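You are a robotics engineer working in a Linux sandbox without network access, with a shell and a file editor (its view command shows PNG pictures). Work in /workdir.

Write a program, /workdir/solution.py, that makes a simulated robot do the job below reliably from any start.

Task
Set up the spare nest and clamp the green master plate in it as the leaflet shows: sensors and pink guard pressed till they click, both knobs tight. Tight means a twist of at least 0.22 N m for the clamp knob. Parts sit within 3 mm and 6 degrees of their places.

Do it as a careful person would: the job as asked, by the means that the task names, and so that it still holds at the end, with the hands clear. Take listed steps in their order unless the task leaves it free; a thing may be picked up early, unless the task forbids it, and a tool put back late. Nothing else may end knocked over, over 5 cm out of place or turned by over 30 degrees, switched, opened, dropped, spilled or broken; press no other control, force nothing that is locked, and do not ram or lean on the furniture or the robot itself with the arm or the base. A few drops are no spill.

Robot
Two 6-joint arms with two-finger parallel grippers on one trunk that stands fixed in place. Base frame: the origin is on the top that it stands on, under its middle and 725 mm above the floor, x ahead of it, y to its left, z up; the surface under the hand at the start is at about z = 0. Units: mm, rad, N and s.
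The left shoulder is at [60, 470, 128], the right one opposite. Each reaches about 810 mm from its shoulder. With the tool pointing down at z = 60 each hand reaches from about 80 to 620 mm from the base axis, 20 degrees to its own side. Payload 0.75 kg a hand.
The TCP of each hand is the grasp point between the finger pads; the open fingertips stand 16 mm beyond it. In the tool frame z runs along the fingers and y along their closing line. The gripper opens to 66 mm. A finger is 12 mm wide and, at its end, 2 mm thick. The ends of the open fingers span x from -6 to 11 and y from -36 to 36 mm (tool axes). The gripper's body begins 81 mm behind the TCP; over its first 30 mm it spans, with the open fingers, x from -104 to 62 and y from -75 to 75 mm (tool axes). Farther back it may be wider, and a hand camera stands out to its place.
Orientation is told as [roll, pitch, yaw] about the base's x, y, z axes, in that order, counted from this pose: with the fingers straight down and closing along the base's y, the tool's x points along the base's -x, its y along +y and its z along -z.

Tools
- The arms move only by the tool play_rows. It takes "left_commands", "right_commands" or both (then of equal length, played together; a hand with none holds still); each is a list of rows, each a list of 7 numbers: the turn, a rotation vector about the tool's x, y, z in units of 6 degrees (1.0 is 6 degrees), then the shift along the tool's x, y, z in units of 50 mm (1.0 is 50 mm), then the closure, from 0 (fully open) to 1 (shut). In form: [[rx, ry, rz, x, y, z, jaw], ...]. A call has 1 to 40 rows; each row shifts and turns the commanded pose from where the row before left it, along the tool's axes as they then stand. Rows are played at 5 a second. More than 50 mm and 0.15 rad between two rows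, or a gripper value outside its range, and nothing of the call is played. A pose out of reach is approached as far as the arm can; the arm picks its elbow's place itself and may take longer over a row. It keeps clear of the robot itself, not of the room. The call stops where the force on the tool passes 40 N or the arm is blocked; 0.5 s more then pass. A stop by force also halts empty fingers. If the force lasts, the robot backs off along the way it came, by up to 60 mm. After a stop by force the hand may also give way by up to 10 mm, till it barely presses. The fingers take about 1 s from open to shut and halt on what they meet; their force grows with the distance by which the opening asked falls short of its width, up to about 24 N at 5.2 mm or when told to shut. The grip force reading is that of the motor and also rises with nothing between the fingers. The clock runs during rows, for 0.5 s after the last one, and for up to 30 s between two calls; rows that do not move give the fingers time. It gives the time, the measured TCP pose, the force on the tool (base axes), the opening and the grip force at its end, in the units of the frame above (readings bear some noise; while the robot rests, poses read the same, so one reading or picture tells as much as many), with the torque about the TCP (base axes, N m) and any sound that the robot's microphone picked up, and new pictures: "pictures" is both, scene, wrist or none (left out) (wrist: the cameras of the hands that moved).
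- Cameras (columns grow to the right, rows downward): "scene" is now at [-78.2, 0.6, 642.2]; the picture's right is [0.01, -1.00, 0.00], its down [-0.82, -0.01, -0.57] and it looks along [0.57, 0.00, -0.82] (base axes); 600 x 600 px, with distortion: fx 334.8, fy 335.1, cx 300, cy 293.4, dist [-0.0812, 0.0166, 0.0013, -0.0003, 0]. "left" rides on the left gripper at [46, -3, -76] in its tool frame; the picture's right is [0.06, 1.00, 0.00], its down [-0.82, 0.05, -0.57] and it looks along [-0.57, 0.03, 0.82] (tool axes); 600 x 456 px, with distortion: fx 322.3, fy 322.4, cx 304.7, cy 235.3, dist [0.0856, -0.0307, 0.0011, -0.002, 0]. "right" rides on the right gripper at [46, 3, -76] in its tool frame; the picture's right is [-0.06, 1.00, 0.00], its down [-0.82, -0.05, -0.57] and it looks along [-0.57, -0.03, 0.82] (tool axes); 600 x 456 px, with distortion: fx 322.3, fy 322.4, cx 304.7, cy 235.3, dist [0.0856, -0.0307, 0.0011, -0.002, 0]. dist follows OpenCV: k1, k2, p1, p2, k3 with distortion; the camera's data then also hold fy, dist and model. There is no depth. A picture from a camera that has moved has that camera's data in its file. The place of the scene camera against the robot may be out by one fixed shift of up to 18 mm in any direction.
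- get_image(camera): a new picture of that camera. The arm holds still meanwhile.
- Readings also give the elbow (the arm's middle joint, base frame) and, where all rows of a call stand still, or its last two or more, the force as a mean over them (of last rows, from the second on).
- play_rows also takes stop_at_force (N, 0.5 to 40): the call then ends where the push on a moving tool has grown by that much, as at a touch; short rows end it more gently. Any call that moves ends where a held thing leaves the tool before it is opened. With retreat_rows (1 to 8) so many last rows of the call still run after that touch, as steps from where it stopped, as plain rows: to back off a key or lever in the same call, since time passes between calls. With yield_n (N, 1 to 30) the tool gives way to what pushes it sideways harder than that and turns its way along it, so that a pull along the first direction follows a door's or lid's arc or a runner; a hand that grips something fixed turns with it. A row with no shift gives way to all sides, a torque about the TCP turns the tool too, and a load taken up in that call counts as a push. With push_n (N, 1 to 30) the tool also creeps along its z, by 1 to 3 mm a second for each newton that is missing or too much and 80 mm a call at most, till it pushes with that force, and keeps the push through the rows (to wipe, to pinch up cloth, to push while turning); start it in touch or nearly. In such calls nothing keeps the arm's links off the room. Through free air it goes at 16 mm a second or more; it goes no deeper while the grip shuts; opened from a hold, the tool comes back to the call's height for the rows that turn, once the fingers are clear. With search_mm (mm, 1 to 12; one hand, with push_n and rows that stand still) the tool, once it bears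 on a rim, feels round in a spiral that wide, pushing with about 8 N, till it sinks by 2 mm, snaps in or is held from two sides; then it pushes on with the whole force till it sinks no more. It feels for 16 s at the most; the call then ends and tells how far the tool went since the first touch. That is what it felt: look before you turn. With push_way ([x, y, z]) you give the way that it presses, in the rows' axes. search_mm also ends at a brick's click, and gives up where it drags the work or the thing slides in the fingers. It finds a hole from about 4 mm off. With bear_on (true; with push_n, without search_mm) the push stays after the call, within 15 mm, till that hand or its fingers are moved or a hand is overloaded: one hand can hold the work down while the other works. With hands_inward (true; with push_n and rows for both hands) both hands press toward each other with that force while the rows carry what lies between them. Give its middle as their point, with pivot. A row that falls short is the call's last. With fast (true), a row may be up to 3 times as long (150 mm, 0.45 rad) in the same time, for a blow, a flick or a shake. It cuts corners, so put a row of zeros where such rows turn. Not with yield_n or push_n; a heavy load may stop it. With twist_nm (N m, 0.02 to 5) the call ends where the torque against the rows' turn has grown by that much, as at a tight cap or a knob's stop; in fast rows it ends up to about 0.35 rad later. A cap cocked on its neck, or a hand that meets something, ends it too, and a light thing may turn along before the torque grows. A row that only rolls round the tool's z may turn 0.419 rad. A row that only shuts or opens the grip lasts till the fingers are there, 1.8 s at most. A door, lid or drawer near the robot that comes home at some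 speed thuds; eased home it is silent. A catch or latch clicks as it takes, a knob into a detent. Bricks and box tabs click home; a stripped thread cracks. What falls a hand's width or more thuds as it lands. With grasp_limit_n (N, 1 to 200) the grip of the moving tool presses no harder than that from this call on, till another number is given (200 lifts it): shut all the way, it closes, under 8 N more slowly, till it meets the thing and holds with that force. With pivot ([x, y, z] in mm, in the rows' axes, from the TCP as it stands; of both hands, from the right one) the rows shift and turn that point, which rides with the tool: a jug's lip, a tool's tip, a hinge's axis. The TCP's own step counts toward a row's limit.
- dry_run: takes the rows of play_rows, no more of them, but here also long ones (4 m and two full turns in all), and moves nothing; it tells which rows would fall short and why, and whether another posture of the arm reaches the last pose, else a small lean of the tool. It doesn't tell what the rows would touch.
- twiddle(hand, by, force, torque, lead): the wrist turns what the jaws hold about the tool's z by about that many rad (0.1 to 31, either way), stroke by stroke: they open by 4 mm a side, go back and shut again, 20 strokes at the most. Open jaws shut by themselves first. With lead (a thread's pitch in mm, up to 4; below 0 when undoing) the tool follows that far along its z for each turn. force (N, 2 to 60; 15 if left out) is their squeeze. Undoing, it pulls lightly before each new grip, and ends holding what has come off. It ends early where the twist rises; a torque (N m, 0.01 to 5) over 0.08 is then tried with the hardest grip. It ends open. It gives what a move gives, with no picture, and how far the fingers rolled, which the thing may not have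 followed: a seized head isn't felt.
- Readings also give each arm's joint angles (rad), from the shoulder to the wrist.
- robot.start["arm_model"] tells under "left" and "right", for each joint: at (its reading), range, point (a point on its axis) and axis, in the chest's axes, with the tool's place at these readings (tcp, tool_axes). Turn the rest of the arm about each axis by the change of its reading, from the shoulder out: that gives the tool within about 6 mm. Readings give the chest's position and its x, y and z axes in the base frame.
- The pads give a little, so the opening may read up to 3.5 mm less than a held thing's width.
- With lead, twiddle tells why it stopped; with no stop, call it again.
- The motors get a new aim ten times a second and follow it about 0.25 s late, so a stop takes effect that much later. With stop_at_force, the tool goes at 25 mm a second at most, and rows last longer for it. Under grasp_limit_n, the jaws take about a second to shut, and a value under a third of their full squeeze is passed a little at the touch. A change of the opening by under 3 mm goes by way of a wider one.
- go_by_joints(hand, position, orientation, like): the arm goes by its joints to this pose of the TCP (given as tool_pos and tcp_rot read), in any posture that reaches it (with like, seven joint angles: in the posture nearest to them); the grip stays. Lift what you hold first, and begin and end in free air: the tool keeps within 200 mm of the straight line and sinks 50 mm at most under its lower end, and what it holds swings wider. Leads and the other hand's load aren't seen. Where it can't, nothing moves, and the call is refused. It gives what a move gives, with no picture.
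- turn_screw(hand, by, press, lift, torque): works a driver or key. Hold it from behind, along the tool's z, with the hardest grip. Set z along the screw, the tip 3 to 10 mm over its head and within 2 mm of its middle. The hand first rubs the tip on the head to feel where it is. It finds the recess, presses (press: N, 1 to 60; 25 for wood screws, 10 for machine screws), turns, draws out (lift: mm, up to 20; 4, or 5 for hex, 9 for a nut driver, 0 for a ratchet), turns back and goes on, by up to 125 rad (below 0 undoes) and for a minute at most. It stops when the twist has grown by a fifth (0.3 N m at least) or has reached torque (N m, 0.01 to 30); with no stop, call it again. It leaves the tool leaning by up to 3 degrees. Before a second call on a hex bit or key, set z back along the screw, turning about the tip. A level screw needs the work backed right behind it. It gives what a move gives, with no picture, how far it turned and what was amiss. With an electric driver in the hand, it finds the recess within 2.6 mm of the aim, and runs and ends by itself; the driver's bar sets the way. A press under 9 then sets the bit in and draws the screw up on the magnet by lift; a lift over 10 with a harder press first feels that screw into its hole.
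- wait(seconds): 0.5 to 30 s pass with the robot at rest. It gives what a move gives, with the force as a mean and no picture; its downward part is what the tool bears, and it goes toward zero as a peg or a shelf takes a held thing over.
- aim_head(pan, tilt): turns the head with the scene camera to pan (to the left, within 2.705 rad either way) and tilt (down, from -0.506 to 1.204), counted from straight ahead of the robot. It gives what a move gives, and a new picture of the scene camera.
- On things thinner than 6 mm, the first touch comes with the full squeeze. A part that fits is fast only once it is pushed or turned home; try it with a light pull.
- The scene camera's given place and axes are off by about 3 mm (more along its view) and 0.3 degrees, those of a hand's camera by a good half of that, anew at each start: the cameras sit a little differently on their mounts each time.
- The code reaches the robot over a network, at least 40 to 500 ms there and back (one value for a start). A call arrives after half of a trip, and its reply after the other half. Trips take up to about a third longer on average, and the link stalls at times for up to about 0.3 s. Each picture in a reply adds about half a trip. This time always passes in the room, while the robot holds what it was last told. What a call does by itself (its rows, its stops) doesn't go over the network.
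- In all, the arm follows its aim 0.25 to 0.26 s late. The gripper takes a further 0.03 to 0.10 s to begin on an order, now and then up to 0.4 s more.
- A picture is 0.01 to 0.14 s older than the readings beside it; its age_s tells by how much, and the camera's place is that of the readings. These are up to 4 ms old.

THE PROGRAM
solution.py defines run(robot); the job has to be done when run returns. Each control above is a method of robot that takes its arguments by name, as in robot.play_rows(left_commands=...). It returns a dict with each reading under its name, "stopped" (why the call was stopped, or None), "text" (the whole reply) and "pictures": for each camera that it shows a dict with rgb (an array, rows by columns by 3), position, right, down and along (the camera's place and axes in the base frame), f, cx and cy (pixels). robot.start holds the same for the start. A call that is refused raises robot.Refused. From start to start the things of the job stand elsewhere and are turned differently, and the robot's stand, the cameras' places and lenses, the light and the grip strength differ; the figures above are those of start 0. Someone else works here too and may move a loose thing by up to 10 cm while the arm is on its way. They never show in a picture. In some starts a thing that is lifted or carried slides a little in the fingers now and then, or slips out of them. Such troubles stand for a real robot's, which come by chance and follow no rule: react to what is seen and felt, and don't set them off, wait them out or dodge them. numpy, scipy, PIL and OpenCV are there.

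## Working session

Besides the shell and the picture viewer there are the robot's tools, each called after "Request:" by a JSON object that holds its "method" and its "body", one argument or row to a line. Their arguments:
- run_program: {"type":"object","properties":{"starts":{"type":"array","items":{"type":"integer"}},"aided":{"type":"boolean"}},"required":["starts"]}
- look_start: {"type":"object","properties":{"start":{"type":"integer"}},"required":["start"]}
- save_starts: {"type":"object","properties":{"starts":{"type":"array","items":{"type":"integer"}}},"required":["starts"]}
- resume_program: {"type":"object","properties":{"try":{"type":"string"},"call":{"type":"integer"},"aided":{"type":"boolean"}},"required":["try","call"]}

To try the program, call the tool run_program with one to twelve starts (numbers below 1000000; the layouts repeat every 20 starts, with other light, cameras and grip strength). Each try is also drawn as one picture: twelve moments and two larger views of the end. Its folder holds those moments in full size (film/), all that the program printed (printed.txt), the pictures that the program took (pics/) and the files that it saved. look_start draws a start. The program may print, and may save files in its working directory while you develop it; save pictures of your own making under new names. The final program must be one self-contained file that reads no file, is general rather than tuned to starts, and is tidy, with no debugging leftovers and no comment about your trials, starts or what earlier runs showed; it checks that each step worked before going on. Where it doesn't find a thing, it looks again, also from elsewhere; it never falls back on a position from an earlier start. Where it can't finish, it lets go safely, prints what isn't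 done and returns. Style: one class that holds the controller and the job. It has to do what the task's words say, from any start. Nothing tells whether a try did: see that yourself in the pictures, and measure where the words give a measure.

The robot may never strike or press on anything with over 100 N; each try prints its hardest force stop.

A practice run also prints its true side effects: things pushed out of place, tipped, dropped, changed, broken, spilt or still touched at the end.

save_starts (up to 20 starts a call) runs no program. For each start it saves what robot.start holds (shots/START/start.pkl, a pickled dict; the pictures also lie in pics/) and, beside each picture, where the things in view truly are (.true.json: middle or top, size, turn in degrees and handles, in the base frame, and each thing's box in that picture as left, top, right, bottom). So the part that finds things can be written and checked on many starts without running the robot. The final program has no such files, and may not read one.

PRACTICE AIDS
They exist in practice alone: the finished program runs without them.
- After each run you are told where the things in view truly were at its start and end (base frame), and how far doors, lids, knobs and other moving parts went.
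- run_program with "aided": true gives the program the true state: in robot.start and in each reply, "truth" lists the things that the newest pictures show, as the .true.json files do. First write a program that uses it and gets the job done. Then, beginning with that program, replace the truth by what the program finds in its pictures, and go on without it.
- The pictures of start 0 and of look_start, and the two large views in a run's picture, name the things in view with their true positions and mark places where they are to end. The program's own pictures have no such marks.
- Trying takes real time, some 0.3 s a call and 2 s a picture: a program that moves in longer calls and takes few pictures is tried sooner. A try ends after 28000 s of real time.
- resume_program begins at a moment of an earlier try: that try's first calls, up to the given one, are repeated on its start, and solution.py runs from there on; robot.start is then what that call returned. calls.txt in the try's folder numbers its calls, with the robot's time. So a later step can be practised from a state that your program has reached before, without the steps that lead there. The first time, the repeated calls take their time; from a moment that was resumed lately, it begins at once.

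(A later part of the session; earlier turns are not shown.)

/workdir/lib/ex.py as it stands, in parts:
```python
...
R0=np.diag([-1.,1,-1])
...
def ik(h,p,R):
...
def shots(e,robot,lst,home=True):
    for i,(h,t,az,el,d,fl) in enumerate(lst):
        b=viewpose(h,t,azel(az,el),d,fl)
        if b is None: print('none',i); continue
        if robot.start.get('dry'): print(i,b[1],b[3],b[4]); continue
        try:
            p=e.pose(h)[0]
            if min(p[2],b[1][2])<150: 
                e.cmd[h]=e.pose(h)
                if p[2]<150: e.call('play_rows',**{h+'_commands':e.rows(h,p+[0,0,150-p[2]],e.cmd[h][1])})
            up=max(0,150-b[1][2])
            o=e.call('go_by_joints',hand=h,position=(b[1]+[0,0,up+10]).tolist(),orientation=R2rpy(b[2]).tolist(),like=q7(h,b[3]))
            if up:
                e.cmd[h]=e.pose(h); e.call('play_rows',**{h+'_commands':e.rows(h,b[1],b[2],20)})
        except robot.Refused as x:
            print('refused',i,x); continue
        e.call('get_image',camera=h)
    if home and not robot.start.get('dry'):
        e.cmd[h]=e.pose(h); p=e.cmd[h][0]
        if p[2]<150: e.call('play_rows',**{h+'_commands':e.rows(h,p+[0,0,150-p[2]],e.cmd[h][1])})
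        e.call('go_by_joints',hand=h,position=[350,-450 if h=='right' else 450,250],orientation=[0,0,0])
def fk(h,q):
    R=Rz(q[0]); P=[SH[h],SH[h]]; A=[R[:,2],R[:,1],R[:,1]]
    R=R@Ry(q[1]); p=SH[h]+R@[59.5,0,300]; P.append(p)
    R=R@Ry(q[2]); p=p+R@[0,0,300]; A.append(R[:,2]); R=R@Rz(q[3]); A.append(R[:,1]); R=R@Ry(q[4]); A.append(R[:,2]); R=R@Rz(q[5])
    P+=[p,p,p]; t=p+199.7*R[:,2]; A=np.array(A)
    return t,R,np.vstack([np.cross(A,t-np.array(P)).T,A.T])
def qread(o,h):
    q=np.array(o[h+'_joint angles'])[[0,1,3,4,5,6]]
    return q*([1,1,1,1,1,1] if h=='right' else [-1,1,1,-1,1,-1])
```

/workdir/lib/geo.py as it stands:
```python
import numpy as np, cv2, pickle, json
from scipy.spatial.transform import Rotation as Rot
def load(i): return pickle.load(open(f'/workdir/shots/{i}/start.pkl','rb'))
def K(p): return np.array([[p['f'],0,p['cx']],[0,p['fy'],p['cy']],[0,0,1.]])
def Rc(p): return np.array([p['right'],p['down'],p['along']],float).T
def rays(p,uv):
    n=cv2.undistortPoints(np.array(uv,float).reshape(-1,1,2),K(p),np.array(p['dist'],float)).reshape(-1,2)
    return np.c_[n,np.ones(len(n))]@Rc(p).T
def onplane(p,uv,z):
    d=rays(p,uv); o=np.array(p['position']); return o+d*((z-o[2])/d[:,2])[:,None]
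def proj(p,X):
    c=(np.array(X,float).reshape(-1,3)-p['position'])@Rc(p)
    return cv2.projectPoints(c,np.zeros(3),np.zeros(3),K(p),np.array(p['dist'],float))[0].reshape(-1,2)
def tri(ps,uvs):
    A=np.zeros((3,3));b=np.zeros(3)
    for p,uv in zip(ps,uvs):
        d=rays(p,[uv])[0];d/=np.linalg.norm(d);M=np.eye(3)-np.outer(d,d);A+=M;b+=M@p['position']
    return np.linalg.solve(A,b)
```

Request:
{"method": "run_program", "body": {
  "starts": [0,1]
}}

```text
start 0: the program ran to its end; ended at 280 s after 201 calls; force stops 0; side effects: none; picture: runs/006_start0/film.png
truly, at the start (base frame, mm): nest pin middle [276.0, -388.0, 29.0], turned 64.0 degrees; nest pin middle [235.0, -103.0, 29.0], turned 138.0 degrees; nest pin middle [329.0, -303.0, 29.0], turned 164.0 degrees; guide post middle [533.0, -311.0, 41.0], turned -90.0 degrees; guide post middle [533.0, -369.0, 41.0], turned -90.0 degrees; long rest block middle [322.0, -223.0, 25.0], turned 94.0 degrees; medium rest block middle [286.0, -473.0, 25.0], turned 49.0 degrees; short rest block middle [619.0, -430.0, 25.0], turned -171.0 degrees; clamp pillar middle [183.0, -129.0, 22.0], turned 99.0 degrees; clamp finger middle [92.0, -129.0, 5.0], turned -132.0 degrees; brass collar middle [505.0, -500.0, 5.0], turned -103.0 degrees; clamp pillar middle [191.0, 154.0, 22.0], turned 174.0 degrees; clamp finger middle [119.0, -275.0, 5.0], turned 72.0 degrees; brass collar middle [667.0, -221.0, 5.0], turned 161.0 degrees; green master plate middle [366.0, 380.0, 48.0], turned -90.0 degrees; orange sensor middle [326.0, -403.0, 23.0], turned -132.0 degrees
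truly, at the end (base frame, mm): nest pin middle [276.0, -388.0, 29.0], turned 64.0 degrees; nest pin middle [235.0, -103.0, 29.0], turned 138.0 degrees; nest pin middle [329.0, -303.0, 29.0], turned 164.0 degrees; guide post middle [533.0, -311.0, 41.0], turned -90.0 degrees; guide post middle [533.0, -369.0, 41.0], turned -90.0 degrees; long rest block middle [322.0, -223.0, 25.0], turned 94.0 degrees; medium rest block middle [286.0, -473.0, 25.0], turned 49.0 degrees; short rest block middle [619.0, -430.0, 25.0], turned -171.0 degrees; clamp pillar middle [183.0, -129.0, 22.0], turned 99.0 degrees; clamp finger middle [92.0, -129.0, 5.0], turned -132.0 degrees; brass collar middle [505.0, -500.0, 5.0], turned -103.0 degrees; clamp pillar middle [191.0, 154.0, 22.0], turned 174.0 degrees; clamp finger middle [119.0, -275.0, 5.0], turned 72.0 degrees; brass collar middle [667.0, -221.0, 5.0], turned 161.0 degrees; green master plate middle [366.0, 380.0, 48.0], turned -90.0 degrees; orange sensor middle [326.0, -403.0, 23.0], turned -132.0 degrees

start 1: the program ran to its end; ended at 254 s after 201 calls; force stops 0; side effects: none; picture: runs/006_start1/film.png
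truly, at the start (base frame, mm): nest pin middle [313.0, -371.0, 29.0], turned -57.0 degrees; nest pin middle [195.0, -16.0, 29.0], turned 170.0 degrees; nest pin middle [534.0, -414.0, 29.0], turned 61.0 degrees; guide post middle [533.0, -311.0, 41.0], turned -90.0 degrees; guide post middle [533.0, -369.0, 41.0], turned -90.0 degrees; long rest block middle [651.0, -225.0, 25.0], turned -179.0 degrees; medium rest block middle [353.0, -244.0, 25.0], turned -101.0 degrees; short rest block middle [70.0, -243.0, 25.0], turned -64.0 degrees; clamp pillar middle [100.0, -314.0, 22.0], turned -25.0 degrees; clamp finger middle [338.0, -488.0, 5.0], turned 149.0 degrees; brass collar middle [405.0, -196.0, 5.0], turned -94.0 degrees; clamp pillar middle [632.0, -283.0, 22.0], turned -52.0 degrees; clamp finger middle [158.0, -219.0, 5.0], turned 76.0 degrees; brass collar middle [218.0, -336.0, 5.0], turned -39.0 degrees; green master plate middle [366.0, 380.0, 48.0], turned -90.0 degrees; orange sensor middle [451.0, -143.0, 16.0], turned 177.0 degrees
truly, at the end (base frame, mm): nest pin middle [313.0, -371.0, 29.0], turned -57.0 degrees; nest pin middle [195.0, -16.0, 29.0], turned 170.0 degrees; nest pin middle [534.0, -414.0, 29.0], turned 61.0 degrees; guide post middle [533.0, -311.0, 41.0], turned -90.0 degrees; guide post middle [533.0, -369.0, 41.0], turned -90.0 degrees; long rest block middle [651.0, -225.0, 25.0], turned -179.0 degrees; medium rest block middle [353.0, -244.0, 25.0], turned -101.0 degrees; short rest block middle [70.0, -243.0, 25.0], turned -64.0 degrees; clamp pillar middle [100.0, -314.0, 22.0], turned -25.0 degrees; clamp finger middle [338.0, -488.0, 5.0], turned 149.0 degrees; brass collar middle [405.0, -196.0, 5.0], turned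 -94.0 degrees; clamp pillar middle [632.0, -283.0, 22.0], turned -52.0 degrees; clamp finger middle [158.0, -219.0, 5.0], turned 76.0 degrees; brass collar middle [218.0, -336.0, 5.0], turned -39.0 degrees; green master plate middle [366.0, 380.0, 48.0], turned -90.0 degrees; orange sensor middle [451.0, -143.0, 16.0], turned 177.0 degrees
```

```bash
cd /workdir; ls runs; cat > tmp/an3.py <<'EOF'
import sys; sys.path.insert(0,'lib')
from ex import *
np.set_printoptions(precision=1,suppress=True)
rec=pickle.load(open(sys.argv[1]+'/rec.pkl','rb'))
h='right'
for tag,T,o in rec[:126]:
    if tag=='ax1': continue
    qc=ik(h,*T[h]); q=qread(o,h); p,R,J=fk(h,q); J[:3]/=1000
    tau=J.T@np.r_[o[h+'_contact_force'],o[h+'_torque']]
    print(tag,T[h][0],np.array(o[h+'_tool_pos']),(qc-q)*1000,np.round(tau,2).tolist())
EOF
python3 tmp/an3.py runs/006_start0
```

```text
002_start0
003_start0
004_start0
005_start0
006_start0
006_start1
 [ 350. -250.  200.] [ 350.3 -251.2  204. ] [ 1.   7.1  5.1  2.  -6.7 -0. ] [-0.29, -1.5, -1.84, -0.24, -0.2, -0.01]
arrive [ 400. -200.  140.] [ 395.5 -204.4  141.3] [  1.1  16.6 -19.1   2.   -2.9  -2.9] [-0.21, 1.0, 4.22, -0.09, 2.86, -0.0]
zero [ 400. -200.  140.] [ 396.4 -203.3  140.5] [ -0.9  13.6 -18.1   2.   -2.9  -2.9] [0.06, 1.39, 4.31, -0.01, 2.68, -0.02]
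zero [ 400. -200.  140.] [ 396.6 -203.   140.7] [ -0.9  13.6 -16.1   2.   -0.9  -2.9] [-0.35, 0.73, 3.49, -0.19, 2.39, -0.06]
zero [ 400. -200.  140.] [ 396.6 -202.7  141. ] [ -0.9  11.6 -14.1   2.   -0.9  -2.9] [-0.44, 0.33, 2.97, -0.22, 2.22, -0.02]
wait [ 400. -200.  140.] [ 397.  -202.2  141.1] [ -0.9  11.6 -12.1   2.   -0.9  -2.9] [-0.56, -0.04, 2.2, -0.32, 1.78, -0.02]
ax0 [ 402. -200.  140.] [ 398.2 -201.2  140.5] [ -3.7  11.8 -14.8   2.    1.6  -5.7] [0.02, 1.21, 4.53, -0.04, 2.63, -0.01]
ax0 [ 404. -200.  140.] [ 399.9 -200.3  140. ] [ -4.5  10.1 -15.6   2.    4.2  -6.5] [0.52, 0.99, 4.37, 0.24, 2.61, 0.04]
ax0 [ 406. -200.  140.] [ 403.2 -200.3  140.6] [ -4.4   8.3 -11.5   2.    2.7  -5.4] [0.45, 1.18, 4.12, 0.18, 2.27, 0.0]
ax0 [ 408. -200.  140.] [ 405.3 -199.3  140. ] [-5.2  6.6 -9.4  2.   2.4 -7.2] [-0.08, 1.61, 5.08, -0.05, 2.81, 0.01]
ax0 [ 410. -200.  140.] [ 407.2 -199.2  140.7] [-5.9  7.  -8.4  2.   1.  -7.9] [0.27, 1.27, 4.6, 0.16, 2.6, 0.03]
ax0 [ 412. -200.  140.] [ 408.9 -199.7  139. ] [ -5.7   5.3 -11.5   2.    2.7  -6.7] [0.27, 0.95, 4.29, 0.1, 2.73, 0.02]
ax0 [ 414. -200.  140.] [ 412.2 -200.7  139.5] [ -1.4   5.7 -12.6   2.    5.4  -2.4] [0.49, 0.97, 4.15, 0.2, 2.4, 0.02]
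ax0 [ 416. -200.  140.] [ 414.4 -200.8  139.7] [-2.1  5.1 -9.8  2.   2.2 -2.1] [0.3, 1.49, 4.73, 0.11, 2.63, 0.02]
ax0 [ 418. -200.  140.] [ 415.3 -200.9  140.2] [ -2.8   9.6 -13.    2.    4.   -4.8] [0.5, 1.27, 4.85, 0.24, 2.85, 0.03]
ax0 [ 420. -200.  140.] [ 417.3 -201.   139.5] [ -2.5   9.1 -14.4   2.    4.9  -4.5] [0.28, 1.28, 4.56, 0.12, 2.59, 0.01]
ax0 [ 418. -200.  140.] [ 417.3 -201.1  139.5] [ 0.2  3.6 -6.   2.   2.  -1.8] [0.09, -0.26, 0.76, -0.0, 0.65, -0.03]
ax0 [ 416. -200.  140.] [ 417.  -200.8  139.4] [ 0.9 -1.9  2.2  2.  -0.8 -0.1] [-0.35, -1.22, -1.86, -0.17, -0.75, -0.03]
ax0 [ 414. -200.  140.] [ 415.8 -200.   139.1] [ 2.6 -7.3  8.4  2.  -3.6 -1.4] [-0.26, -0.95, -2.73, -0.11, -1.58, -0.01]
ax0 [ 412. -200.  140.] [ 414.  -200.5  137. ] [  3.3 -12.7   9.5   2.   -6.3   1.3] [-0.27, -1.28, -3.31, -0.14, -1.67, -0.03]
ax0 [ 410. -200.  140.] [ 411.4 -199.6  133.9] [  1.1 -18.    5.6   2.   -4.   -0.9] [-0.08, -1.1, -3.72, -0.06, -2.05, -0.02]
ax0 [ 408. -200.  140.] [ 409.7 -199.1  132.4] [ -0.2 -23.4   8.6   2.   -2.6  -1.2] [-0.23, -0.89, -3.84, -0.16, -2.27, -0.03]
ax0 [ 406. -200.  140.] [ 408.  -199.6  130.1] [  1.6 -28.7   9.5   2.   -4.3  -0.4] [-0.45, -0.44, -3.89, -0.27, -2.5, -0.03]
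ax0 [ 404. -200.  140.] [ 405.7 -199.2  128.5] [  0.5 -33.9  10.4   2.   -4.8  -1.5] [-0.16, -0.82, -4.84, -0.1, -3.02, -0.02]
ax0 [ 402. -200.  140.] [ 403.1 -199.7  128.4] [  0.3 -30.2   6.2   2.   -3.4  -1.7] [-0.9, -0.24, -4.47, -0.44, -3.02, -0.01]
ax0 [ 400. -200.  140.] [ 401.4 -199.1  128.4] [ -0.9 -33.4   7.9   2.   -4.9  -2.9] [-0.49, -0.18, -4.52, -0.23, -3.06, -0.0]
ax0 [ 398. -200.  140.] [ 399.7 -200.   128.2] [  2.  -31.6   7.6   2.   -3.3   0. ] [-0.22, 0.07, -4.53, -0.12, -3.2, -0.02]
ax0 [ 396. -200.  140.] [ 397.5 -200.6  128. ] [  2.9 -31.8   4.2   2.   -2.8  -0.1] [-0.24, -0.04, -4.26, -0.11, -2.9, -0.02]
ax0 [ 394. -200.  140.] [ 395.8 -200.2  128.5] [  2.8 -31.9   6.7   2.   -5.2  -1.2] [-0.16, 0.02, -4.14, -0.08, -2.87, -0.04]
ax0 [ 392. -200.  140.] [ 394.2 -200.8  129.1] [  3.8 -30.1   7.2   2.   -5.5   1.8] [-0.69, -0.18, -4.46, -0.27, -2.96, 0.02]
ax0 [ 390. -200.  140.] [ 392.1 -199.9  129.6] [  1.7 -31.2   9.6   2.   -5.9  -0.3] [-0.57, -0.36, -4.75, -0.26, -3.16, -0.03]
ax0 [ 388. -200.  140.] [ 389.5 -200.3  129.5] [  0.7 -29.2   8.    2.   -6.2  -0.3] [-0.29, -0.19, -4.39, -0.19, -2.9, -0.03]
ax0 [ 386. -200.  140.] [ 387.2 -200.2  128.6] [  2.7 -29.3   5.3   2.   -3.4  -1.3] [-0.08, -0.4, -4.43, -0.02, -2.81, -0.0]
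ax0 [ 384. -200.  140.] [ 385.6 -199.7  128.5] [ -0.3 -31.3   6.6   2.   -2.7  -1.3] [-0.03, -0.19, -4.5, 0.02, -2.99, -0.0]
ax0 [ 382. -200.  140.] [ 383.9 -200.1  128.5] [  2.8 -30.3   5.8   2.   -2.8  -0.2] [-0.16, -0.04, -4.33, -0.07, -2.89, -0.0]
ax0 [ 380. -200.  140.] [ 382.  -200.3  129. ] [  2.9 -30.3   5.9   2.   -1.   -1.1] [-0.58, -0.29, -4.42, -0.27, -2.81, -0.03]
ax0 [ 382. -200.  140.] [ 381.7 -200.1  129.1] [ -2.2 -25.3  -1.2   2.    1.2  -4.2] [-0.28, 1.04, -1.22, -0.13, -1.33, -0.0]
ax0 [ 384. -200.  140.] [ 381.8 -200.   129.4] [ -5.3 -18.3  -8.4   2.    3.3  -7.3] [0.1, 1.63, 0.61, 0.05, -0.43, -0.01]
ax0 [ 386. -200.  140.] [ 383.4 -200.2  130.6] [ -4.3 -13.3 -10.7   2.    3.6  -6.3] [0.11, 2.11, 2.81, 0.06, 0.73, 0.01]
ax0 [ 388. -200.  140.] [ 385.3 -199.2  133.9] [-6.3 -8.2 -8.   2.   0.8 -7.3] [0.42, 1.78, 2.95, 0.21, 1.03, 0.01]
ax0 [ 390. -200.  140.] [ 386.9 -199.4  135.4] [-5.3 -3.2 -9.4  2.   3.1 -7.3] [0.12, 1.63, 3.82, 0.08, 1.78, 0.04]
ax0 [ 392. -200.  140.] [ 389.6 -198.5  139.5] [-6.2  1.9 -2.8  2.  -0.5 -8.2] [0.05, 1.23, 4.26, 0.04, 2.3, 0.02]
ax0 [ 394. -200.  140.] [ 391.5 -199.7  140.3] [-4.2  5.1 -7.3  2.   0.8 -6.2] [0.42, 1.11, 4.78, 0.22, 2.74, 0.07]
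ax0 [ 396. -200.  140.] [ 393.6 -198.9  140.3] [-7.1  3.2 -3.8  2.   1.2 -7.1] [0.22, 0.99, 4.43, 0.15, 2.56, 0.01]
ax0 [ 398. -200.  140.] [ 396.3 -199.3  139.4] [-5.   3.4 -6.4  2.   1.7 -7. ] [0.51, 1.09, 4.4, 0.25, 2.48, 0.01]
ax0 [ 400. -200.  140.] [ 398.3 -200.2  139.9] [-2.9  4.6 -7.1  2.   1.1 -3.9] [-0.04, 1.51, 4.52, -0.03, 2.39, 0.0]
ax2 [ 400. -200.  144.] [ 398.9 -201.1  141.3] [ 1.1 -0.1 -8.8  2.   2.5 -2.9] [0.0, 1.45, 4.03, -0.01, 2.08, -0.04]
ax2 [ 400. -200.  148.] [ 399.2 -200.9  145. ] [-0.9 -2.6 -5.7  2.   0.8 -2.9] [-0.57, 1.25, 3.83, -0.27, 2.01, 0.0]
ax2 [ 400. -200.  152.] [ 398.6 -201.   147. ] [-0.9 -5.9 -8.8  2.   1.3 -2.9] [-0.14, 2.16, 4.04, -0.09, 1.7, -0.05]
ax2 [ 400. -200.  156.] [ 399.4 -200.7  151.5] [-0.9 -8.  -4.1  2.  -0.2 -2.9] [-0.51, 1.78, 3.85, -0.2, 1.77, 0.03]
ax2 [ 400. -200.  160.] [ 398.9 -200.7  153.1] [ -0.9 -10.   -8.7   2.    2.3  -2.9] [-0.29, 1.88, 3.28, -0.13, 1.27, -0.01]
ax2 [ 400. -200.  164.] [ 399.7 -200.3  157.1] [ -0.9 -11.9  -5.5   2.    1.9  -2.9] [-0.38, 1.63, 3.24, -0.17, 1.39, -0.01]
ax2 [ 400. -200.  168.] [ 398.6 -200.9  157.3] [ -0.9 -13.5 -15.5   2.    7.6  -2.9] [-0.17, 2.08, 2.65, -0.07, 0.71, -0.02]
ax2 [ 400. -200.  172.] [ 398.6 -200.9  160.8] [ -0.9 -15.  -15.7   2.    6.3  -2.9] [0.08, 2.01, 2.81, 0.02, 0.86, -0.04]
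ax2 [ 400. -200.  176.] [ 399.  -200.3  164.9] [ -0.9 -16.4 -13.2   2.    7.1  -2.9] [-0.34, 2.16, 2.7, -0.17, 0.7, -0.01]
ax2 [ 400. -200.  180.] [ 399.4 -200.1  168.5] [ -0.9 -17.5 -12.9   2.    8.   -2.9] [-0.23, 2.28, 2.83, -0.09, 0.75, 0.0]
ax2 [ 400. -200.  176.] [ 399.8 -199.8  168.8] [ -0.9 -16.4  -1.2   2.   -2.9  -2.9] [-0.45, 0.81, 0.65, -0.22, 0.29, 0.02]
ax2 [ 400. -200.  172.] [ 401.2 -198.7  167.8] [ -0.9 -14.    7.3   2.   -3.7  -2.9] [-0.29, -0.73, -2.22, -0.13, -1.09, -0.01]
ax2 [ 400. -200.  168.] [ 401.5 -198.6  166. ] [ -0.9 -12.5  11.5   2.   -6.4  -2.9] [-0.46, -1.88, -3.19, -0.23, -1.25, -0.02]
ax2 [ 400. -200.  164.] [ 401.4 -198.5  162.4] [ -0.9 -10.9   9.5   2.   -5.1  -2.9] [-0.11, -1.61, -2.64, -0.06, -0.97, -0.04]
ax2 [ 400. -200.  160.] [ 401.  -198.9  158.4] [-0.9 -9.   8.3  2.  -3.7 -2.9] [-0.42, -1.14, -2.63, -0.2, -1.19, 0.02]
ax2 [ 400. -200.  156.] [ 400.9 -198.9  155.7] [-0.9 -7.   8.9  2.  -3.2 -2.9] [0.19, -1.33, -2.39, 0.08, -0.91, 0.02]
ax2 [ 400. -200.  152.] [ 401.3 -198.7  152.6] [-0.9 -4.9  8.2  2.  -1.7 -2.9] [-0.38, -2.06, -2.57, -0.13, -0.65, -0.0]
ax2 [ 400. -200.  148.] [ 400.5 -199.2  149. ] [-0.9 -2.6  6.3  2.  -4.2 -2.9] [-0.03, -1.61, -2.27, 0.01, -0.66, -0.01]
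ax2 [ 400. -200.  144.] [ 400.5 -199.   145.9] [-0.9 -0.1  5.2  2.  -2.5 -2.9] [-0.1, -2.06, -2.11, -0.03, -0.33, -0.0]
ax2 [ 400. -200.  140.] [ 400.6 -199.1  143.3] [-0.9  2.6  6.9  2.  -2.9 -2.9] [-0.22, -2.21, -2.07, -0.06, -0.22, 0.03]
ax2 [ 400. -200.  136.] [ 400.4 -199.3  139.4] [-0.9  4.4  5.4  2.  -3.2 -2.9] [0.06, -2.0, -1.93, 0.06, -0.23, 0.03]
ax2 [ 400. -200.  132.] [ 400.5 -199.4  136. ] [-0.9  5.3  4.7  2.  -2.4 -2.9] [-0.25, -1.97, -1.87, -0.11, -0.2, -0.0]
ax2 [ 400. -200.  128.] [ 401.1 -198.8  132.7] [-0.9  3.4  9.7  2.  -6.6 -3.9] [-0.19, -1.54, -1.58, -0.08, -0.19, -0.0]
ax2 [ 400. -200.  124.] [ 400.6 -198.9  127.8] [-0.9  4.7  6.6  2.  -4.7 -3.9] [0.06, -1.77, -1.44, 0.02, 0.02, -0.0]
ax2 [ 400. -200.  120.] [ 400.6 -199.1  124.5] [-0.9  6.1  6.3  2.  -3.8 -3.9] [-0.41, -1.91, -1.74, -0.17, -0.11, 0.02]
ax2 [ 400. -200.  116.] [ 400.8 -199.1  120.1] [-0.9  4.7  6.8  2.  -3.9 -3.9] [0.4, -2.05, -1.88, 0.16, -0.17, -0.04]
ax2 [ 400. -200.  112.] [ 401.  -198.7  116. ] [-0.9  5.4  6.1  2.  -3.9 -3.9] [-0.29, -2.09, -2.19, -0.12, -0.36, -0.01]
ax2 [ 400. -200.  108.] [ 401.7 -198.1  112. ] [-0.9  2.2 12.2  2.  -5.8 -3.9] [-0.02, -2.09, -2.04, -0.04, -0.26, -0.0]
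ax2 [ 400. -200.  104.] [ 401.3 -198.7  108.6] [-0.9  2.2 11.1  2.  -6.7 -3.9] [0.31, -2.06, -1.88, 0.18, -0.16, 0.02]
ax2 [ 400. -200.  100.] [ 401.3 -198.4  104.1] [-0.9  3.4  8.8  2.  -4.6 -3.9] [-0.12, -2.21, -1.88, -0.06, -0.11, -0.03]
ax2 [ 400. -200.  104.] [ 399.7 -199.6  103.5] [-0.9 -0.8  1.1  2.   0.3 -3.9] [0.26, 0.65, 3.35, 0.06, 1.92, -0.03]
ax2 [ 400. -200.  108.] [ 399.6 -199.8  105.6] [-0.9 -4.8  0.2  2.  -1.8 -3.9] [-0.19, 1.96, 4.45, -0.12, 2.07, -0.03]
ax2 [ 400. -200.  112.] [ 399.7 -199.9  106.9] [ -0.9 -10.6  -2.9   2.    3.1  -3.9] [-0.46, 1.57, 3.77, -0.2, 1.76, -0.02]
ax2 [ 400. -200.  116.] [ 399.1 -199.8  109.1] [ -2.9 -14.3  -2.2   2.    3.1  -3.9] [-0.22, 2.19, 3.55, -0.12, 1.3, -0.02]
ax2 [ 400. -200.  120.] [ 399.6 -199.4  112.4] [ -2.9 -17.9  -0.7   2.   -0.8  -3.9] [0.02, 2.2, 3.82, -0.04, 1.54, 0.0]
ax2 [ 400. -200.  124.] [ 399.3 -199.3  114.7] [ -2.9 -21.3  -0.4   2.   -0.7  -3.9] [0.12, 2.34, 2.91, 0.06, 0.8, 0.02]
ax2 [ 400. -200.  128.] [ 398.4 -200.1  116.1] [ -2.9 -24.6  -5.3   2.    2.4  -3.9] [0.01, 2.63, 2.65, -0.03, 0.44, -0.04]
ax2 [ 400. -200.  132.] [ 398.2 -200.5  117.4] [ -2.9 -27.7  -9.3   2.    4.6  -3.9] [0.26, 2.78, 2.01, 0.12, -0.13, 0.0]
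ax2 [ 400. -200.  136.] [ 398.5 -200.   121.6] [ -2.9 -28.6  -4.6   2.    0.8  -3.9] [-0.38, 2.96, 2.01, -0.17, -0.22, -0.02]
ax2 [ 400. -200.  140.] [ 398.2 -200.5  124.6] [ -2.9 -30.4  -7.1   2.    1.1  -3.9] [0.36, 3.0, 1.61, 0.16, -0.54, 0.03]
```

```bash
cd /workdir; ls -l --time-style=full-iso runs/006_start*/rec.pkl runs/006_start*/calls.txt runs/006_start*/film.png | cut -c25-; cat >> lib/geo.py <<'EOF'
def pj(p,X):
    c=(np.asarray(X,float)-p['position'])@Rc(p); x=c[...,0]/c[...,2]; y=c[...,1]/c[...,2]; r=x*x+y*y
    k1,k2,p1,p2,_=p['dist']; f=1+k1*r+k2*r*r
    u=(x*f+2*p1*x*y+p2*(r+2*x*x))*p['f']+p['cx']; v=(y*f+p1*(r+2*y*y)+2*p2*x*y)*p['fy']+p['cy']
    u=np.where((r>2.2)|(c[...,2]<0),-1000,u)
    return np.stack([u,v],-1)
def ortho(p,x0,x1,y0,y1,z,S):
    yy,xx=np.meshgrid(np.arange(y1,y0,-1/S),np.arange(x1,x0,-1/S))
    uv=pj(p,np.stack([xx,yy,xx*0+z],-1)).astype('f4')
    return cv2.remap(np.ascontiguousarray(p['rgb'][...,::-1]),uv[...,0],uv[...,1],cv2.INTER_CUBIC)
def grid(im,x0,x1,y0,y1,S,st=20):
    for x in range(int(x0//st*st+st),int(x1),st):
        r=int((x1-x)*S); cv2.line(im,(0,r),(8,r),(0,255,255)); cv2.putText(im,str(x),(10,r+4),0,.35,(0,255,255))
    for y in range(int(y0//st*st+st),int(y1),st):
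        c=int((y1-y)*S); cv2.line(im,(c,0),(c,8),(0,255,255)); cv2.putText(im,str(y),(c-10,20),0,.35,(0,255,255))
    return im
EOF
python3 -c "
import sys; sys.path.insert(0,'lib')
from geo import *
p=load(0)['pictures']['scene']
cv2.imwrite('tmp/a.png',grid(ortho(p,250,590,-150,250,15,2.5),250,590,-150,250,2.5))
"
```

```text
   4208 1970-01-01 00:00:00.000000000 +0000 runs/006_start0/calls.txt
 937123 1970-01-01 00:00:00.000000000 +0000 runs/006_start0/film.png
 463595 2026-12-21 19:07:16.960412184 +0000 runs/006_start0/rec.pkl
   4192 1970-01-01 00:00:00.000000000 +0000 runs/006_start1/calls.txt
 880803 1970-01-01 00:00:00.000000000 +0000 runs/006_start1/film.png
 463254 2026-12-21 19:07:05.768411799 +0000 runs/006_start1/rec.pkl
```

View /workdir/tmp/a.png

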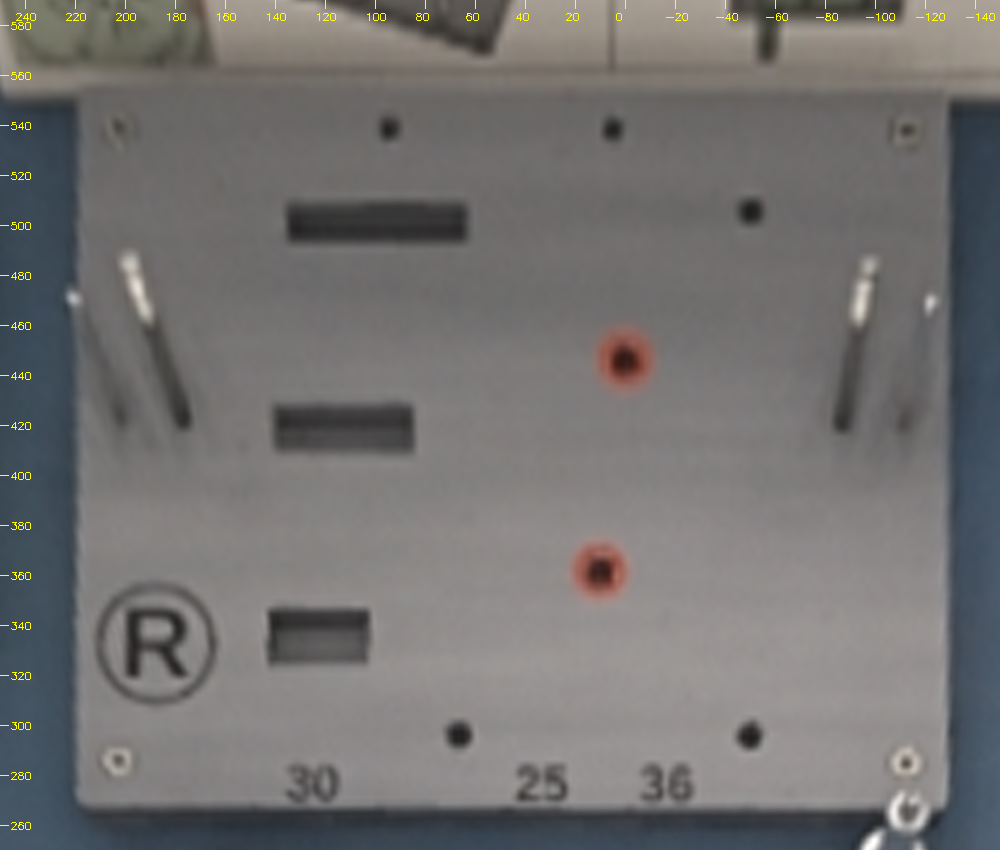

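```bash
cd /workdir; cat > lib/vis.py <<'EOF'
import numpy as np, cv2
from scipy.spatial.transform import Rotation as Rot
def rv(w): return cv2.Rodrigues(np.asarray(w,float))[0]
def samp(im,uv):
    sh=uv.shape[:-1]; m=uv.reshape(-1,2).astype('f4'); n=len(m); pad=(-n)%1000
    m=np.vstack([m,np.zeros((pad,2),'f4')]).reshape(-1,1000,2)
    o=cv2.remap(im,m,None,cv2.INTER_LINEAR,borderMode=cv2.BORDER_REPLICATE)
    return o.reshape(-1,*im.shape[2:])[:n].reshape(*sh,*im.shape[2:])
class View:
    def __init__(s,p):
        s.p=p; s.rgb=np.asarray(p['rgb']); s.t=np.array(p['position'],float)
        s.R=Rot.from_matrix(np.array([p['right'],p['down'],p['along']],float).T).as_matrix()
        s.t0,s.R0=s.t.copy(),s.R.copy()
        s.f=np.array([p['f'],p['fy']]); s.c=np.array([p['cx'],p['cy']]); s.d=np.array(p['dist'],float)
        f=s.rgb.astype('f4')+10; s.f32=f
        s.ch=np.dstack([np.log(f.mean(2)),np.log(f[...,0]/f[...,2])])
        s.mask=np.ones(s.rgb.shape[:2],'f4'); s.mask[:2]=s.mask[-2:]=0; s.mask[:,:2]=s.mask[:,-2:]=0
    def pc(s,c):
        z=np.maximum(c[...,2],1e-3); x=c[...,0]/z; y=c[...,1]/z; r=x*x+y*y
        k1,k2,p1,p2,_=s.d; rr=np.minimum(r,2.2); f=1+k1*rr+k2*rr*rr
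        return np.clip(np.stack([x*f+2*p1*x*y+p2*(rr+2*x*x)*(r<3),y*f+p1*(rr+2*y*y)*(r<3)+2*p2*x*y],-1)*s.f+s.c,-5000,5000)
    def proj(s,X,R=None,t=None):
        return s.pc((X-(s.t if t is None else t))@(s.R if R is None else R))
    def rays(s,uv):
        K=np.array([[s.f[0],0,s.c[0]],[0,s.f[1],s.c[1]],[0,0,1]])
        n=cv2.undistortPoints(np.array(uv,float).reshape(-1,1,2),K,s.d).reshape(-1,2)
        return np.c_[n,np.ones(len(n))]@s.R.T
    def onplane(s,uv,z):
        d=s.rays(uv); return s.t+d*((z-s.t[2])/d[:,2])[:,None]
def circ(c,r,n=24):
    a=np.arange(n)*2*np.pi/n; u=np.c_[np.cos(a),np.sin(a),0*a]
    return np.array(c)+r*u,np.c_[-u[:,1],u[:,0],0*a]
def seg(a,b,step=3,skip=2):
    a,b=np.array(a,float),np.array(b,float); L=np.linalg.norm(b-a); u=(b-a)/L
    t=np.linspace(skip,L-skip,max(2,int(round(L/step))))
    return a+t[:,None]*u,np.tile(u,(len(t),1))
def normals(v,X,T):
    uv=v.proj(X); d=v.proj(X+T*0.2)-uv; d/=np.linalg.norm(d,axis=-1,keepdims=True)+1e-9
    return uv,np.stack([-d[...,1],d[...,0]],-1)   # for a ccw outline seen from above: outward
def edges(v,X,T,W,rng):
    uv,n=normals(v,X,T); s=np.arange(-rng-1,rng+1.01,0.5)
    P=uv[:,None]+n[:,None]*s[:,None]; tt=np.stack([n[:,1],-n[:,0]],-1)[:,None]*0.7
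    prof=((samp(v.ch,P+tt)+samp(v.ch,P-tt))*W[:,None]).sum(-1)/2
    g=prof[:,2:]-prof[:,:-2]; s=s[1:-1]
    i=1+np.argmax((g*np.exp(-0.5*(s/(rng*1.0))**2))[:,1:-1],1); k=np.arange(len(X))
    a,b,c=g[k,i-1],g[k,i],g[k,i+1]
    off=s[i]+0.5*np.clip(0.5*(a-c)/np.minimum(a-2*b+c,-1e-6),-1,1)
    good=(b>0.04)&(b>=a)&(b>=c)&(samp(v.mask,P[:,[0,len(s)//2,-1]]).min(1)>0.99)
    return uv+n*off[:,None],n,good,b
EOF
cat > tmp/ba.py <<'EOF'
import sys,pickle; sys.path.insert(0,'lib')
from vis import *; from scipy.optimize import least_squares
np.set_printoptions(precision=2,suppress=True,linewidth=200)
Z=15.
P0=dict(h1=[296,66.5,5.3],h2=[296,-50,5.3],h3=[505,-50,5.3],g1=[539,94.5,4.4],g2=[538.5,5,4.4],s1=[446,0,11],s2=[362,10,11],
 c1=[286,203,2.3],c2=[285,-112,2.3],c3=[539,203,2.3],c4=[538,-112,2.3],cw=[5.6],R=[333,187,22,24],
 p1=[501,99,7.5,36.5],p2=[419,112.5,9.5,28.5],p3=[335.5,122.5,11.5,20.5],o=[410.5,45.5,143.5,174.5])
keys=list(P0); x0=np.concatenate([P0[k] for k in keys]).astype(float)
def unpack(x):
    o={};i=0
    for k in keys: o[k]=x[i:i+len(P0[k])]; i+=len(P0[k])
    return o
def model(x):
    P=unpack(x); E=[]
    def add(k,XT,w): E.append((*XT,np.tile(w,(len(XT[0]),1)),[k]*len(XT[0])))
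    for k in('h1','h2','h3','g1','g2'): add(k,circ([*P[k][:2],Z],P[k][2]),[1,0])
    for k in('s1','s2'): add(k,circ([*P[k][:2],Z],P[k][2],36),[0,-.6])
    for k in('c1','c2','c3','c4'): add(k,circ([*P[k][:2],Z],P[k][2],12),[1,0]); add('cw',circ([*P[k][:2],Z],P['cw'][0],20),[-1,0])
    add('R',circ([*P['R'][:2],Z],P['R'][2],30),[-1,0]); add('R',circ([*P['R'][:2],Z],P['R'][3],30),[1,0])
    for k in('p1','p2','p3','o'):
        x_,y_,a,b=P[k]; C=np.array([[x_-a,y_-b,Z],[x_+a,y_-b,Z],[x_+a,y_+b,Z],[x_-a,y_+b,Z]])
        for i in range(4):
            a,b=C[i],C[(i+1)%4]; n={'p1':(4,16),'p2':(5,12),'p3':(6,10),'o':(24,24)}[k][i%2]
            t=np.linspace(.1,.9,n)[:,None]; add(k+str(i),(a+t*(b-a),np.tile((b-a)/np.linalg.norm(b-a),(n,1))),[-1,0] if k=='o' else [1,0])
    return [np.concatenate([e[i] for e in E]) for i in range(4)]
def fingermask(v):
    m=np.zeros(v.mask.shape,np.uint8)
    cv2.fillPoly(m,[np.array([(0,215),(200,148),(218,195),(110,456),(0,456)]),np.array([(600,185),(415,148),(398,195),(490,456),(600,456)])],1)
    v.mask[m>0]=0
def coarse(v,X,T,W,piv,span,step):
    s=max(1.,step*322*0.5); B=cv2.GaussianBlur(v.ch,(0,0),s); best=None
    g=np.arange(-span,span+1e-6,step); ws=np.array(np.meshgrid(g,g,g)).reshape(3,-1).T
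    uv,n=normals(v,X,T); sc=[]
    for w in ws:
        Q=rv(w); u=v.proj(X,Q@v.R,piv+Q@(v.t-piv))
        d=((samp(B,u+n*s)-samp(B,u-n*s))*W).sum(1)
        sc.append((np.clip(d,-.25,.25)*samp(v.mask,u)).sum())
    Q=rv(ws[np.argmax(sc)]); v.R,v.t=Q@v.R,piv+Q@(v.t-piv)
def refine(v,X,T,W,rngs=(8,6,4,3,2,2)):
    for r in rngs:
        e,n,g,b=edges(v,X,T,W,r); R,t=v.R,v.t
        f=lambda z:np.r_[((v.proj(X[g],rv(z[:3])@R,t+z[3:])-e[g])*n[g]).sum(1),(t+z[3:]-v.t0)/30]
        z=least_squares(f,np.zeros(6),loss='cauchy',f_scale=r/5,x_scale=[.01]*3+[1]*3).x
        v.R,v.t=rv(z[:3])@R,t+z[3:]
    res=f(z)[:-3]; return (abs(res)<.7).sum(),len(res),np.median(abs(res))
def draw(v,X):
    im=cv2.resize(v.rgb[...,::-1],None,fx=1,fy=1)
    for u in v.proj(X): cv2.circle(im,tuple(np.round(u*8).astype(int)),4,(0,255,0),-1,cv2.LINE_AA,3)
    return im
if __name__=='__main__':
    L=pickle.load(open('runs/005_start0/log.pkl','rb')); X,T,W,N=model(x0); V=[]; k=0
    for n,a,o in L:
        if n!='get_image': last=o; continue
        k+=1
        if not(k<=9 or 20<=k<=27): continue
        h=a['camera']; v=View(o['pictures'][h]); fingermask(v); v.h=h; v.o=last
        piv=np.array(last[h+'_tool_pos']); coarse(v,X,T,W,piv,.12,.02); coarse(v,X,T,W,piv,.02,.007)
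        print(k,h,refine(v,X,T,W),v.t-v.t0,np.degrees(Rot.from_matrix(v.R@v.R0.T).as_rotvec())); V.append(v)
    pickle.dump(V,open('tmp/V.pkl','wb'))
    ims=[cv2.resize(draw(v,X),None,fx=.5,fy=.5,interpolation=cv2.INTER_AREA) for v in V]; ims+=[ims[0]*0]*(18-len(ims))
    cv2.imwrite('tmp/a.png',np.vstack([np.hstack(ims[i:i+6]) for i in (0,6,12)]))
EOF
time python3 tmp/ba.py
```

```text
1 right (np.int64(295), 383, np.float64(0.41265487343367957)) [ 12.47 -16.69   9.35] [ 5.41  2.42 -0.09]
2 right (np.int64(140), 179, np.float64(0.371587892938335)) [ 12.02 -10.01   0.97] [ 4.4   3.84 -1.59]
3 right (np.int64(69), 91, np.float64(0.32782078755085586)) [ 7.25 -9.3  -1.43] [ 4.5   2.89 -2.39]
4 right (np.int64(121), 142, np.float64(0.2248187130830312)) [ 9.81 -6.44  2.76] [ 4.68  2.98 -2.75]
5 right (np.int64(125), 153, np.float64(0.29396234914209507)) [ 7.31 -5.62  3.67] [ 3.97  3.75 -3.06]
6 right (np.int64(161), 245, np.float64(0.45971841635619776)) [ 8.76 -7.06  1.53] [ 4.    3.75 -2.3 ]
7 right (np.int64(136), 164, np.float64(0.38428273197751794)) [ 11.46 -10.05   0.65] [ 4.92  3.63 -1.9 ]
8 right (np.int64(81), 118, np.float64(0.3941166082900014)) [ 9.82 -9.42  6.88] [ 3.68  3.7  -1.71]
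9 right (np.int64(254), 321, np.float64(0.401526265665898)) [ 9.74 -8.96 -3.85] [ 4.62  2.99 -1.44]
20 left (np.int64(340), 397, np.float64(0.35326531138612766)) [17.11 -5.55  2.16] [-1.3   0.8   2.35]
21 left (np.int64(187), 239, np.float64(0.36487279276725126)) [13.88 -7.57  2.35] [-1.21  0.42  2.75]
22 left (np.int64(89), 128, np.float64(0.3822335597688069)) [ 0.28 -6.72 -0.73] [-1.41 -3.28  2.55]
23 left (np.int64(120), 173, np.float64(0.3459699349501573)) [12.   -7.72  2.26] [-1.62  0.63  3.38]
24 left (np.int64(111), 131, np.float64(0.22591855668766153)) [ 0.69 -7.38  2.21] [-2.65  0.02  3.3 ]
25 left (np.int64(64), 76, np.float64(0.20819091697237185)) [-2.31  8.29 -6.34] [-6.93 -3.82  1.77]
26 left (np.int64(136), 181, np.float64(0.3154486725661282)) [11.41 -7.79  2.82] [-1.64  0.93  3.29]
27 left (np.int64(193), 260, np.float64(0.423418279699982)) [ 9.47 -4.76 -2.03] [-2.19 -0.27  2.94]
real	0m17.858s
user	0m17.362s
sys	0m0.656s
```

View /workdir/tmp/a.png

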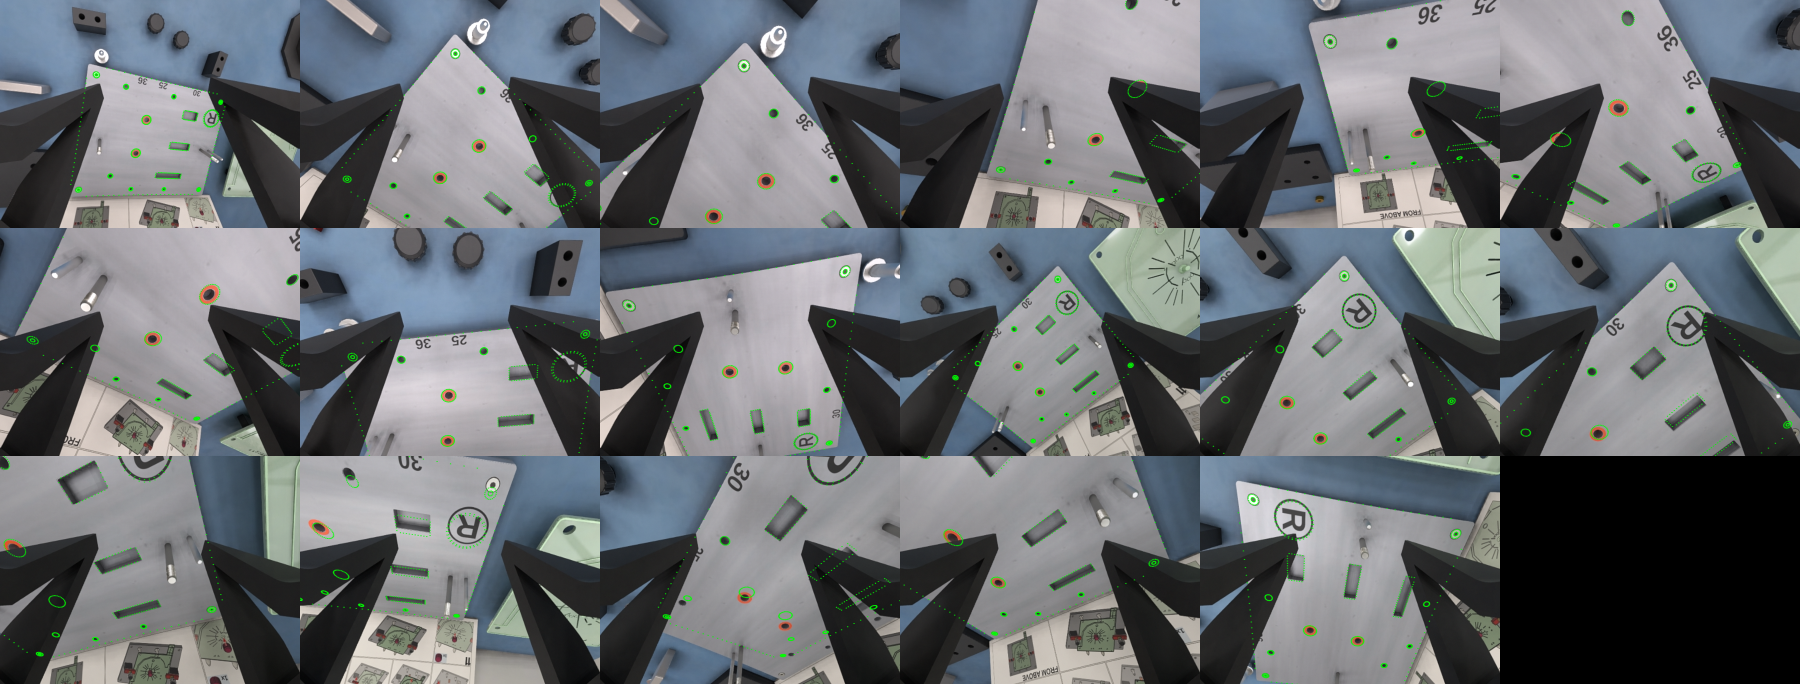

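```bash
cd /workdir; cat > tmp/ba2.py <<'EOF'
import sys; sys.path.insert(0,'tmp')
from ba import *
from scipy.sparse import lil_matrix
V=pickle.load(open('tmp/V.pkl','rb')); X,T,W,N=model(x0)
for i in (11,13,14):
    v=V[i]; v.R=V[12].R@V[12].R0.T@v.R0; v.t=v.t0+V[12].t-V[12].t0
    piv=np.array(v.o['left_tool_pos']); coarse(v,X,T,W,piv,.02,.007); print(refine(v,X,T,W))
x=x0.copy(); nm=len(x)
for it in range(4):
    X,T,W,N=model(x); obs=[edges(v,X,T,W,3 if it<2 else 2) for v in V]
    def f(z):
        X=model(z[:nm])[0]; o=[(z[:nm]-x0)*0.1]
        for i,(v,(e,n,g,b)) in enumerate(zip(V,obs)):
            y=z[nm+6*i:nm+6*i+6]; o.append(((v.proj(X[g],rv(y[:3]/300)@v.R,v.t+y[3:])-e[g])*n[g]).sum(1))
        return np.concatenate(o)
    r=least_squares(f,np.r_[x,np.zeros(6*len(V))],loss='cauchy',f_scale=.3,max_nfev=12); x=r.x[:nm]
    for i,v in enumerate(V): y=r.x[nm+6*i:nm+6*i+6]; v.R=rv(y[:3]/300)@v.R; v.t=v.t+y[3:]
    print(np.median(abs(r.fun[nm:])))
for k,v in unpack(x).items(): print(k,v)
names=np.concatenate([N[g] for e,n,g,b in obs]); res=r.fun[nm:]; st=np.concatenate([b[g] for e,n,g,b in obs])
print([(str(k),round(float(np.median(abs(res[names==k]))),2),round(float(np.median(st[names==k])),2)) for k in sorted(set(N))])
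for v in V:
    tcp=np.array(v.o[v.h+'_tool_pos']); Q=v.R@v.R0.T
    print(v.h,'tcp err',Q@(tcp-v.t0)+v.t-tcp,'rot',np.degrees(Rot.from_matrix(Q).as_rotvec()),'q',np.array(v.o[v.h+'_joint angles'])[[0,1,3,4,5,6]])
pickle.dump((V,x),open('tmp/V2.pkl','wb'))
EOF
time python3 tmp/ba2.py
```

```text
(np.int64(130), 167, np.float64(0.338786664773969))
(np.int64(193), 268, np.float64(0.4223448805964717))
(np.int64(138), 183, np.float64(0.32079587619788724))
0.17054444448162243
0.12211320013157595
0.1032188076289008
0.10305321087197683
h1 [296.25  66.44   4.95]
h2 [296.24 -50.02   5.01]
h3 [505.94 -49.99   4.74]
g1 [538.46  94.73   3.7 ]
g2 [538.3    5.21   3.67]
s1 [446.56   0.28  10.08]
s2 [361.98  10.18  10.12]
c1 [285.22 202.23   2.31]
c2 [ 285.32 -112.14    2.32]
c3 [538.81 202.35   2.  ]
c4 [ 538.42 -112.09    2.08]
cw [5.83]
R [332.03 187.2   21.74  23.73]
p1 [501.11  99.7    7.18  35.94]
p2 [418.46 112.7    9.17  28.03]
p3 [334.96 122.61  11.19  20.08]
o [411.45  45.08 144.2  174.19]
[('R', 0.09, 0.48), ('c1', 0.14, 0.46), ('c2', 0.13, 0.47), ('c3', 0.17, 0.38), ('c4', 0.19, 0.41), ('cw', 0.16, 0.28), ('g1', 0.11, 0.41), ('g2', 0.1, 0.44), ('h1', 0.11, 0.47), ('h2', 0.13, 0.44), ('h3', 0.11, 0.44), ('o0', 0.08, 0.36), ('o1', 0.15, 0.1), ('o2', 0.1, 0.33), ('o3', 0.1, 0.35), ('p10', 0.12, 0.34), ('p11', 0.08, 0.25), ('p12', 0.14, 0.37), ('p13', 0.07, 0.27), ('p20', 0.13, 0.37), ('p21', 0.1, 0.28), ('p22', 0.12, 0.34), ('p23', 0.08, 0.19), ('p30', 0.11, 0.36), ('p31', 0.18, 0.31), ('p32', 0.14, 0.3), ('p33', 0.11, 0.25), ('s1', 0.09, 0.22), ('s2', 0.08, 0.22)]
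right tcp err [ 6.66 -7.25 10.54] rot [ 5.14  1.95 -0.06] q [0.88 0.67 0.43 0.48 2.19 0.82]
right tcp err [ 5.15 -3.73  0.06] rot [ 4.32  3.25 -1.54] q [0.96 0.65 0.84 0.03 1.99 0.16]
right tcp err [ 4.68 -2.53  0.11] rot [ 4.28  3.53 -2.24] q [ 1.03  0.68  0.98 -0.    1.9   0.12]
right tcp err [ 6.27 -1.56  2.67] rot [ 4.54  2.78 -2.8 ] q [0.85 0.48 1.28 0.04 1.43 0.35]
right tcp err [ 3.23 -4.28  0.52] rot [ 4.05  3.9  -3.08] q [ 1.11  0.25  1.62 -0.19  1.19  1.18]
right tcp err [ 4.99 -2.22  3.14] rot [ 3.81  3.69 -2.24] q [1.09 0.68 0.96 0.01 1.56 0.04]
right tcp err [ 6.2  -3.37  2.2 ] rot [ 4.47  3.21 -2.07] q [ 0.92  0.67  0.94 -0.04  1.52  0.11]
right tcp err [ 5.42 -4.65  7.3 ] rot [ 3.64  4.34 -1.68] q [1.16 0.74 0.76 0.22 1.75 1.19]
right tcp err [ 5.27 -2.59 -1.36] rot [ 4.73  2.69 -1.36] q [ 0.87  0.76  0.71 -0.12  1.89 -0.67]
left tcp err [11.63 -6.88 -0.43] rot [-1.35 -0.15  2.52] q [ 0.91  0.39  0.91 -0.    2.18  0.07]
left tcp err [11.29 -8.83  0.52] rot [-1.19 -0.29  3.01] q [ 0.86  0.36  1.36 -0.02  1.79  0.02]
left tcp err [10.64 -9.23  0.53] rot [-1.02 -0.28  3.18] q [0.92 0.4  1.46 0.01 1.7  0.08]
left tcp err [11.   -8.38  1.5 ] rot [-1.53  0.16  3.4 ] q [0.73 0.32 1.53 0.02 1.34 0.22]
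left tcp err [ 9.02 -8.52  1.  ] rot [-2.03  0.72  3.46] q [ 1.    0.02  1.93 -0.19  1.08  1.09]
left tcp err [11.04 -8.54  1.48] rot [-1.85  0.58  3.39] q [ 0.99  0.33  1.54 -0.01  1.33 -0.07]
left tcp err [10.76 -8.18  1.49] rot [-1.71  0.21  3.33] q [ 0.75  0.36  1.41  0.03  1.33 -0.01]
left tcp err [10.81 -8.97 -0.25] rot [-1.97 -0.32  2.97] q [ 0.74  0.4   1.3  -0.14  1.63 -0.78]
real	0m31.590s
user	0m38.340s
sys	0m0.472s
```

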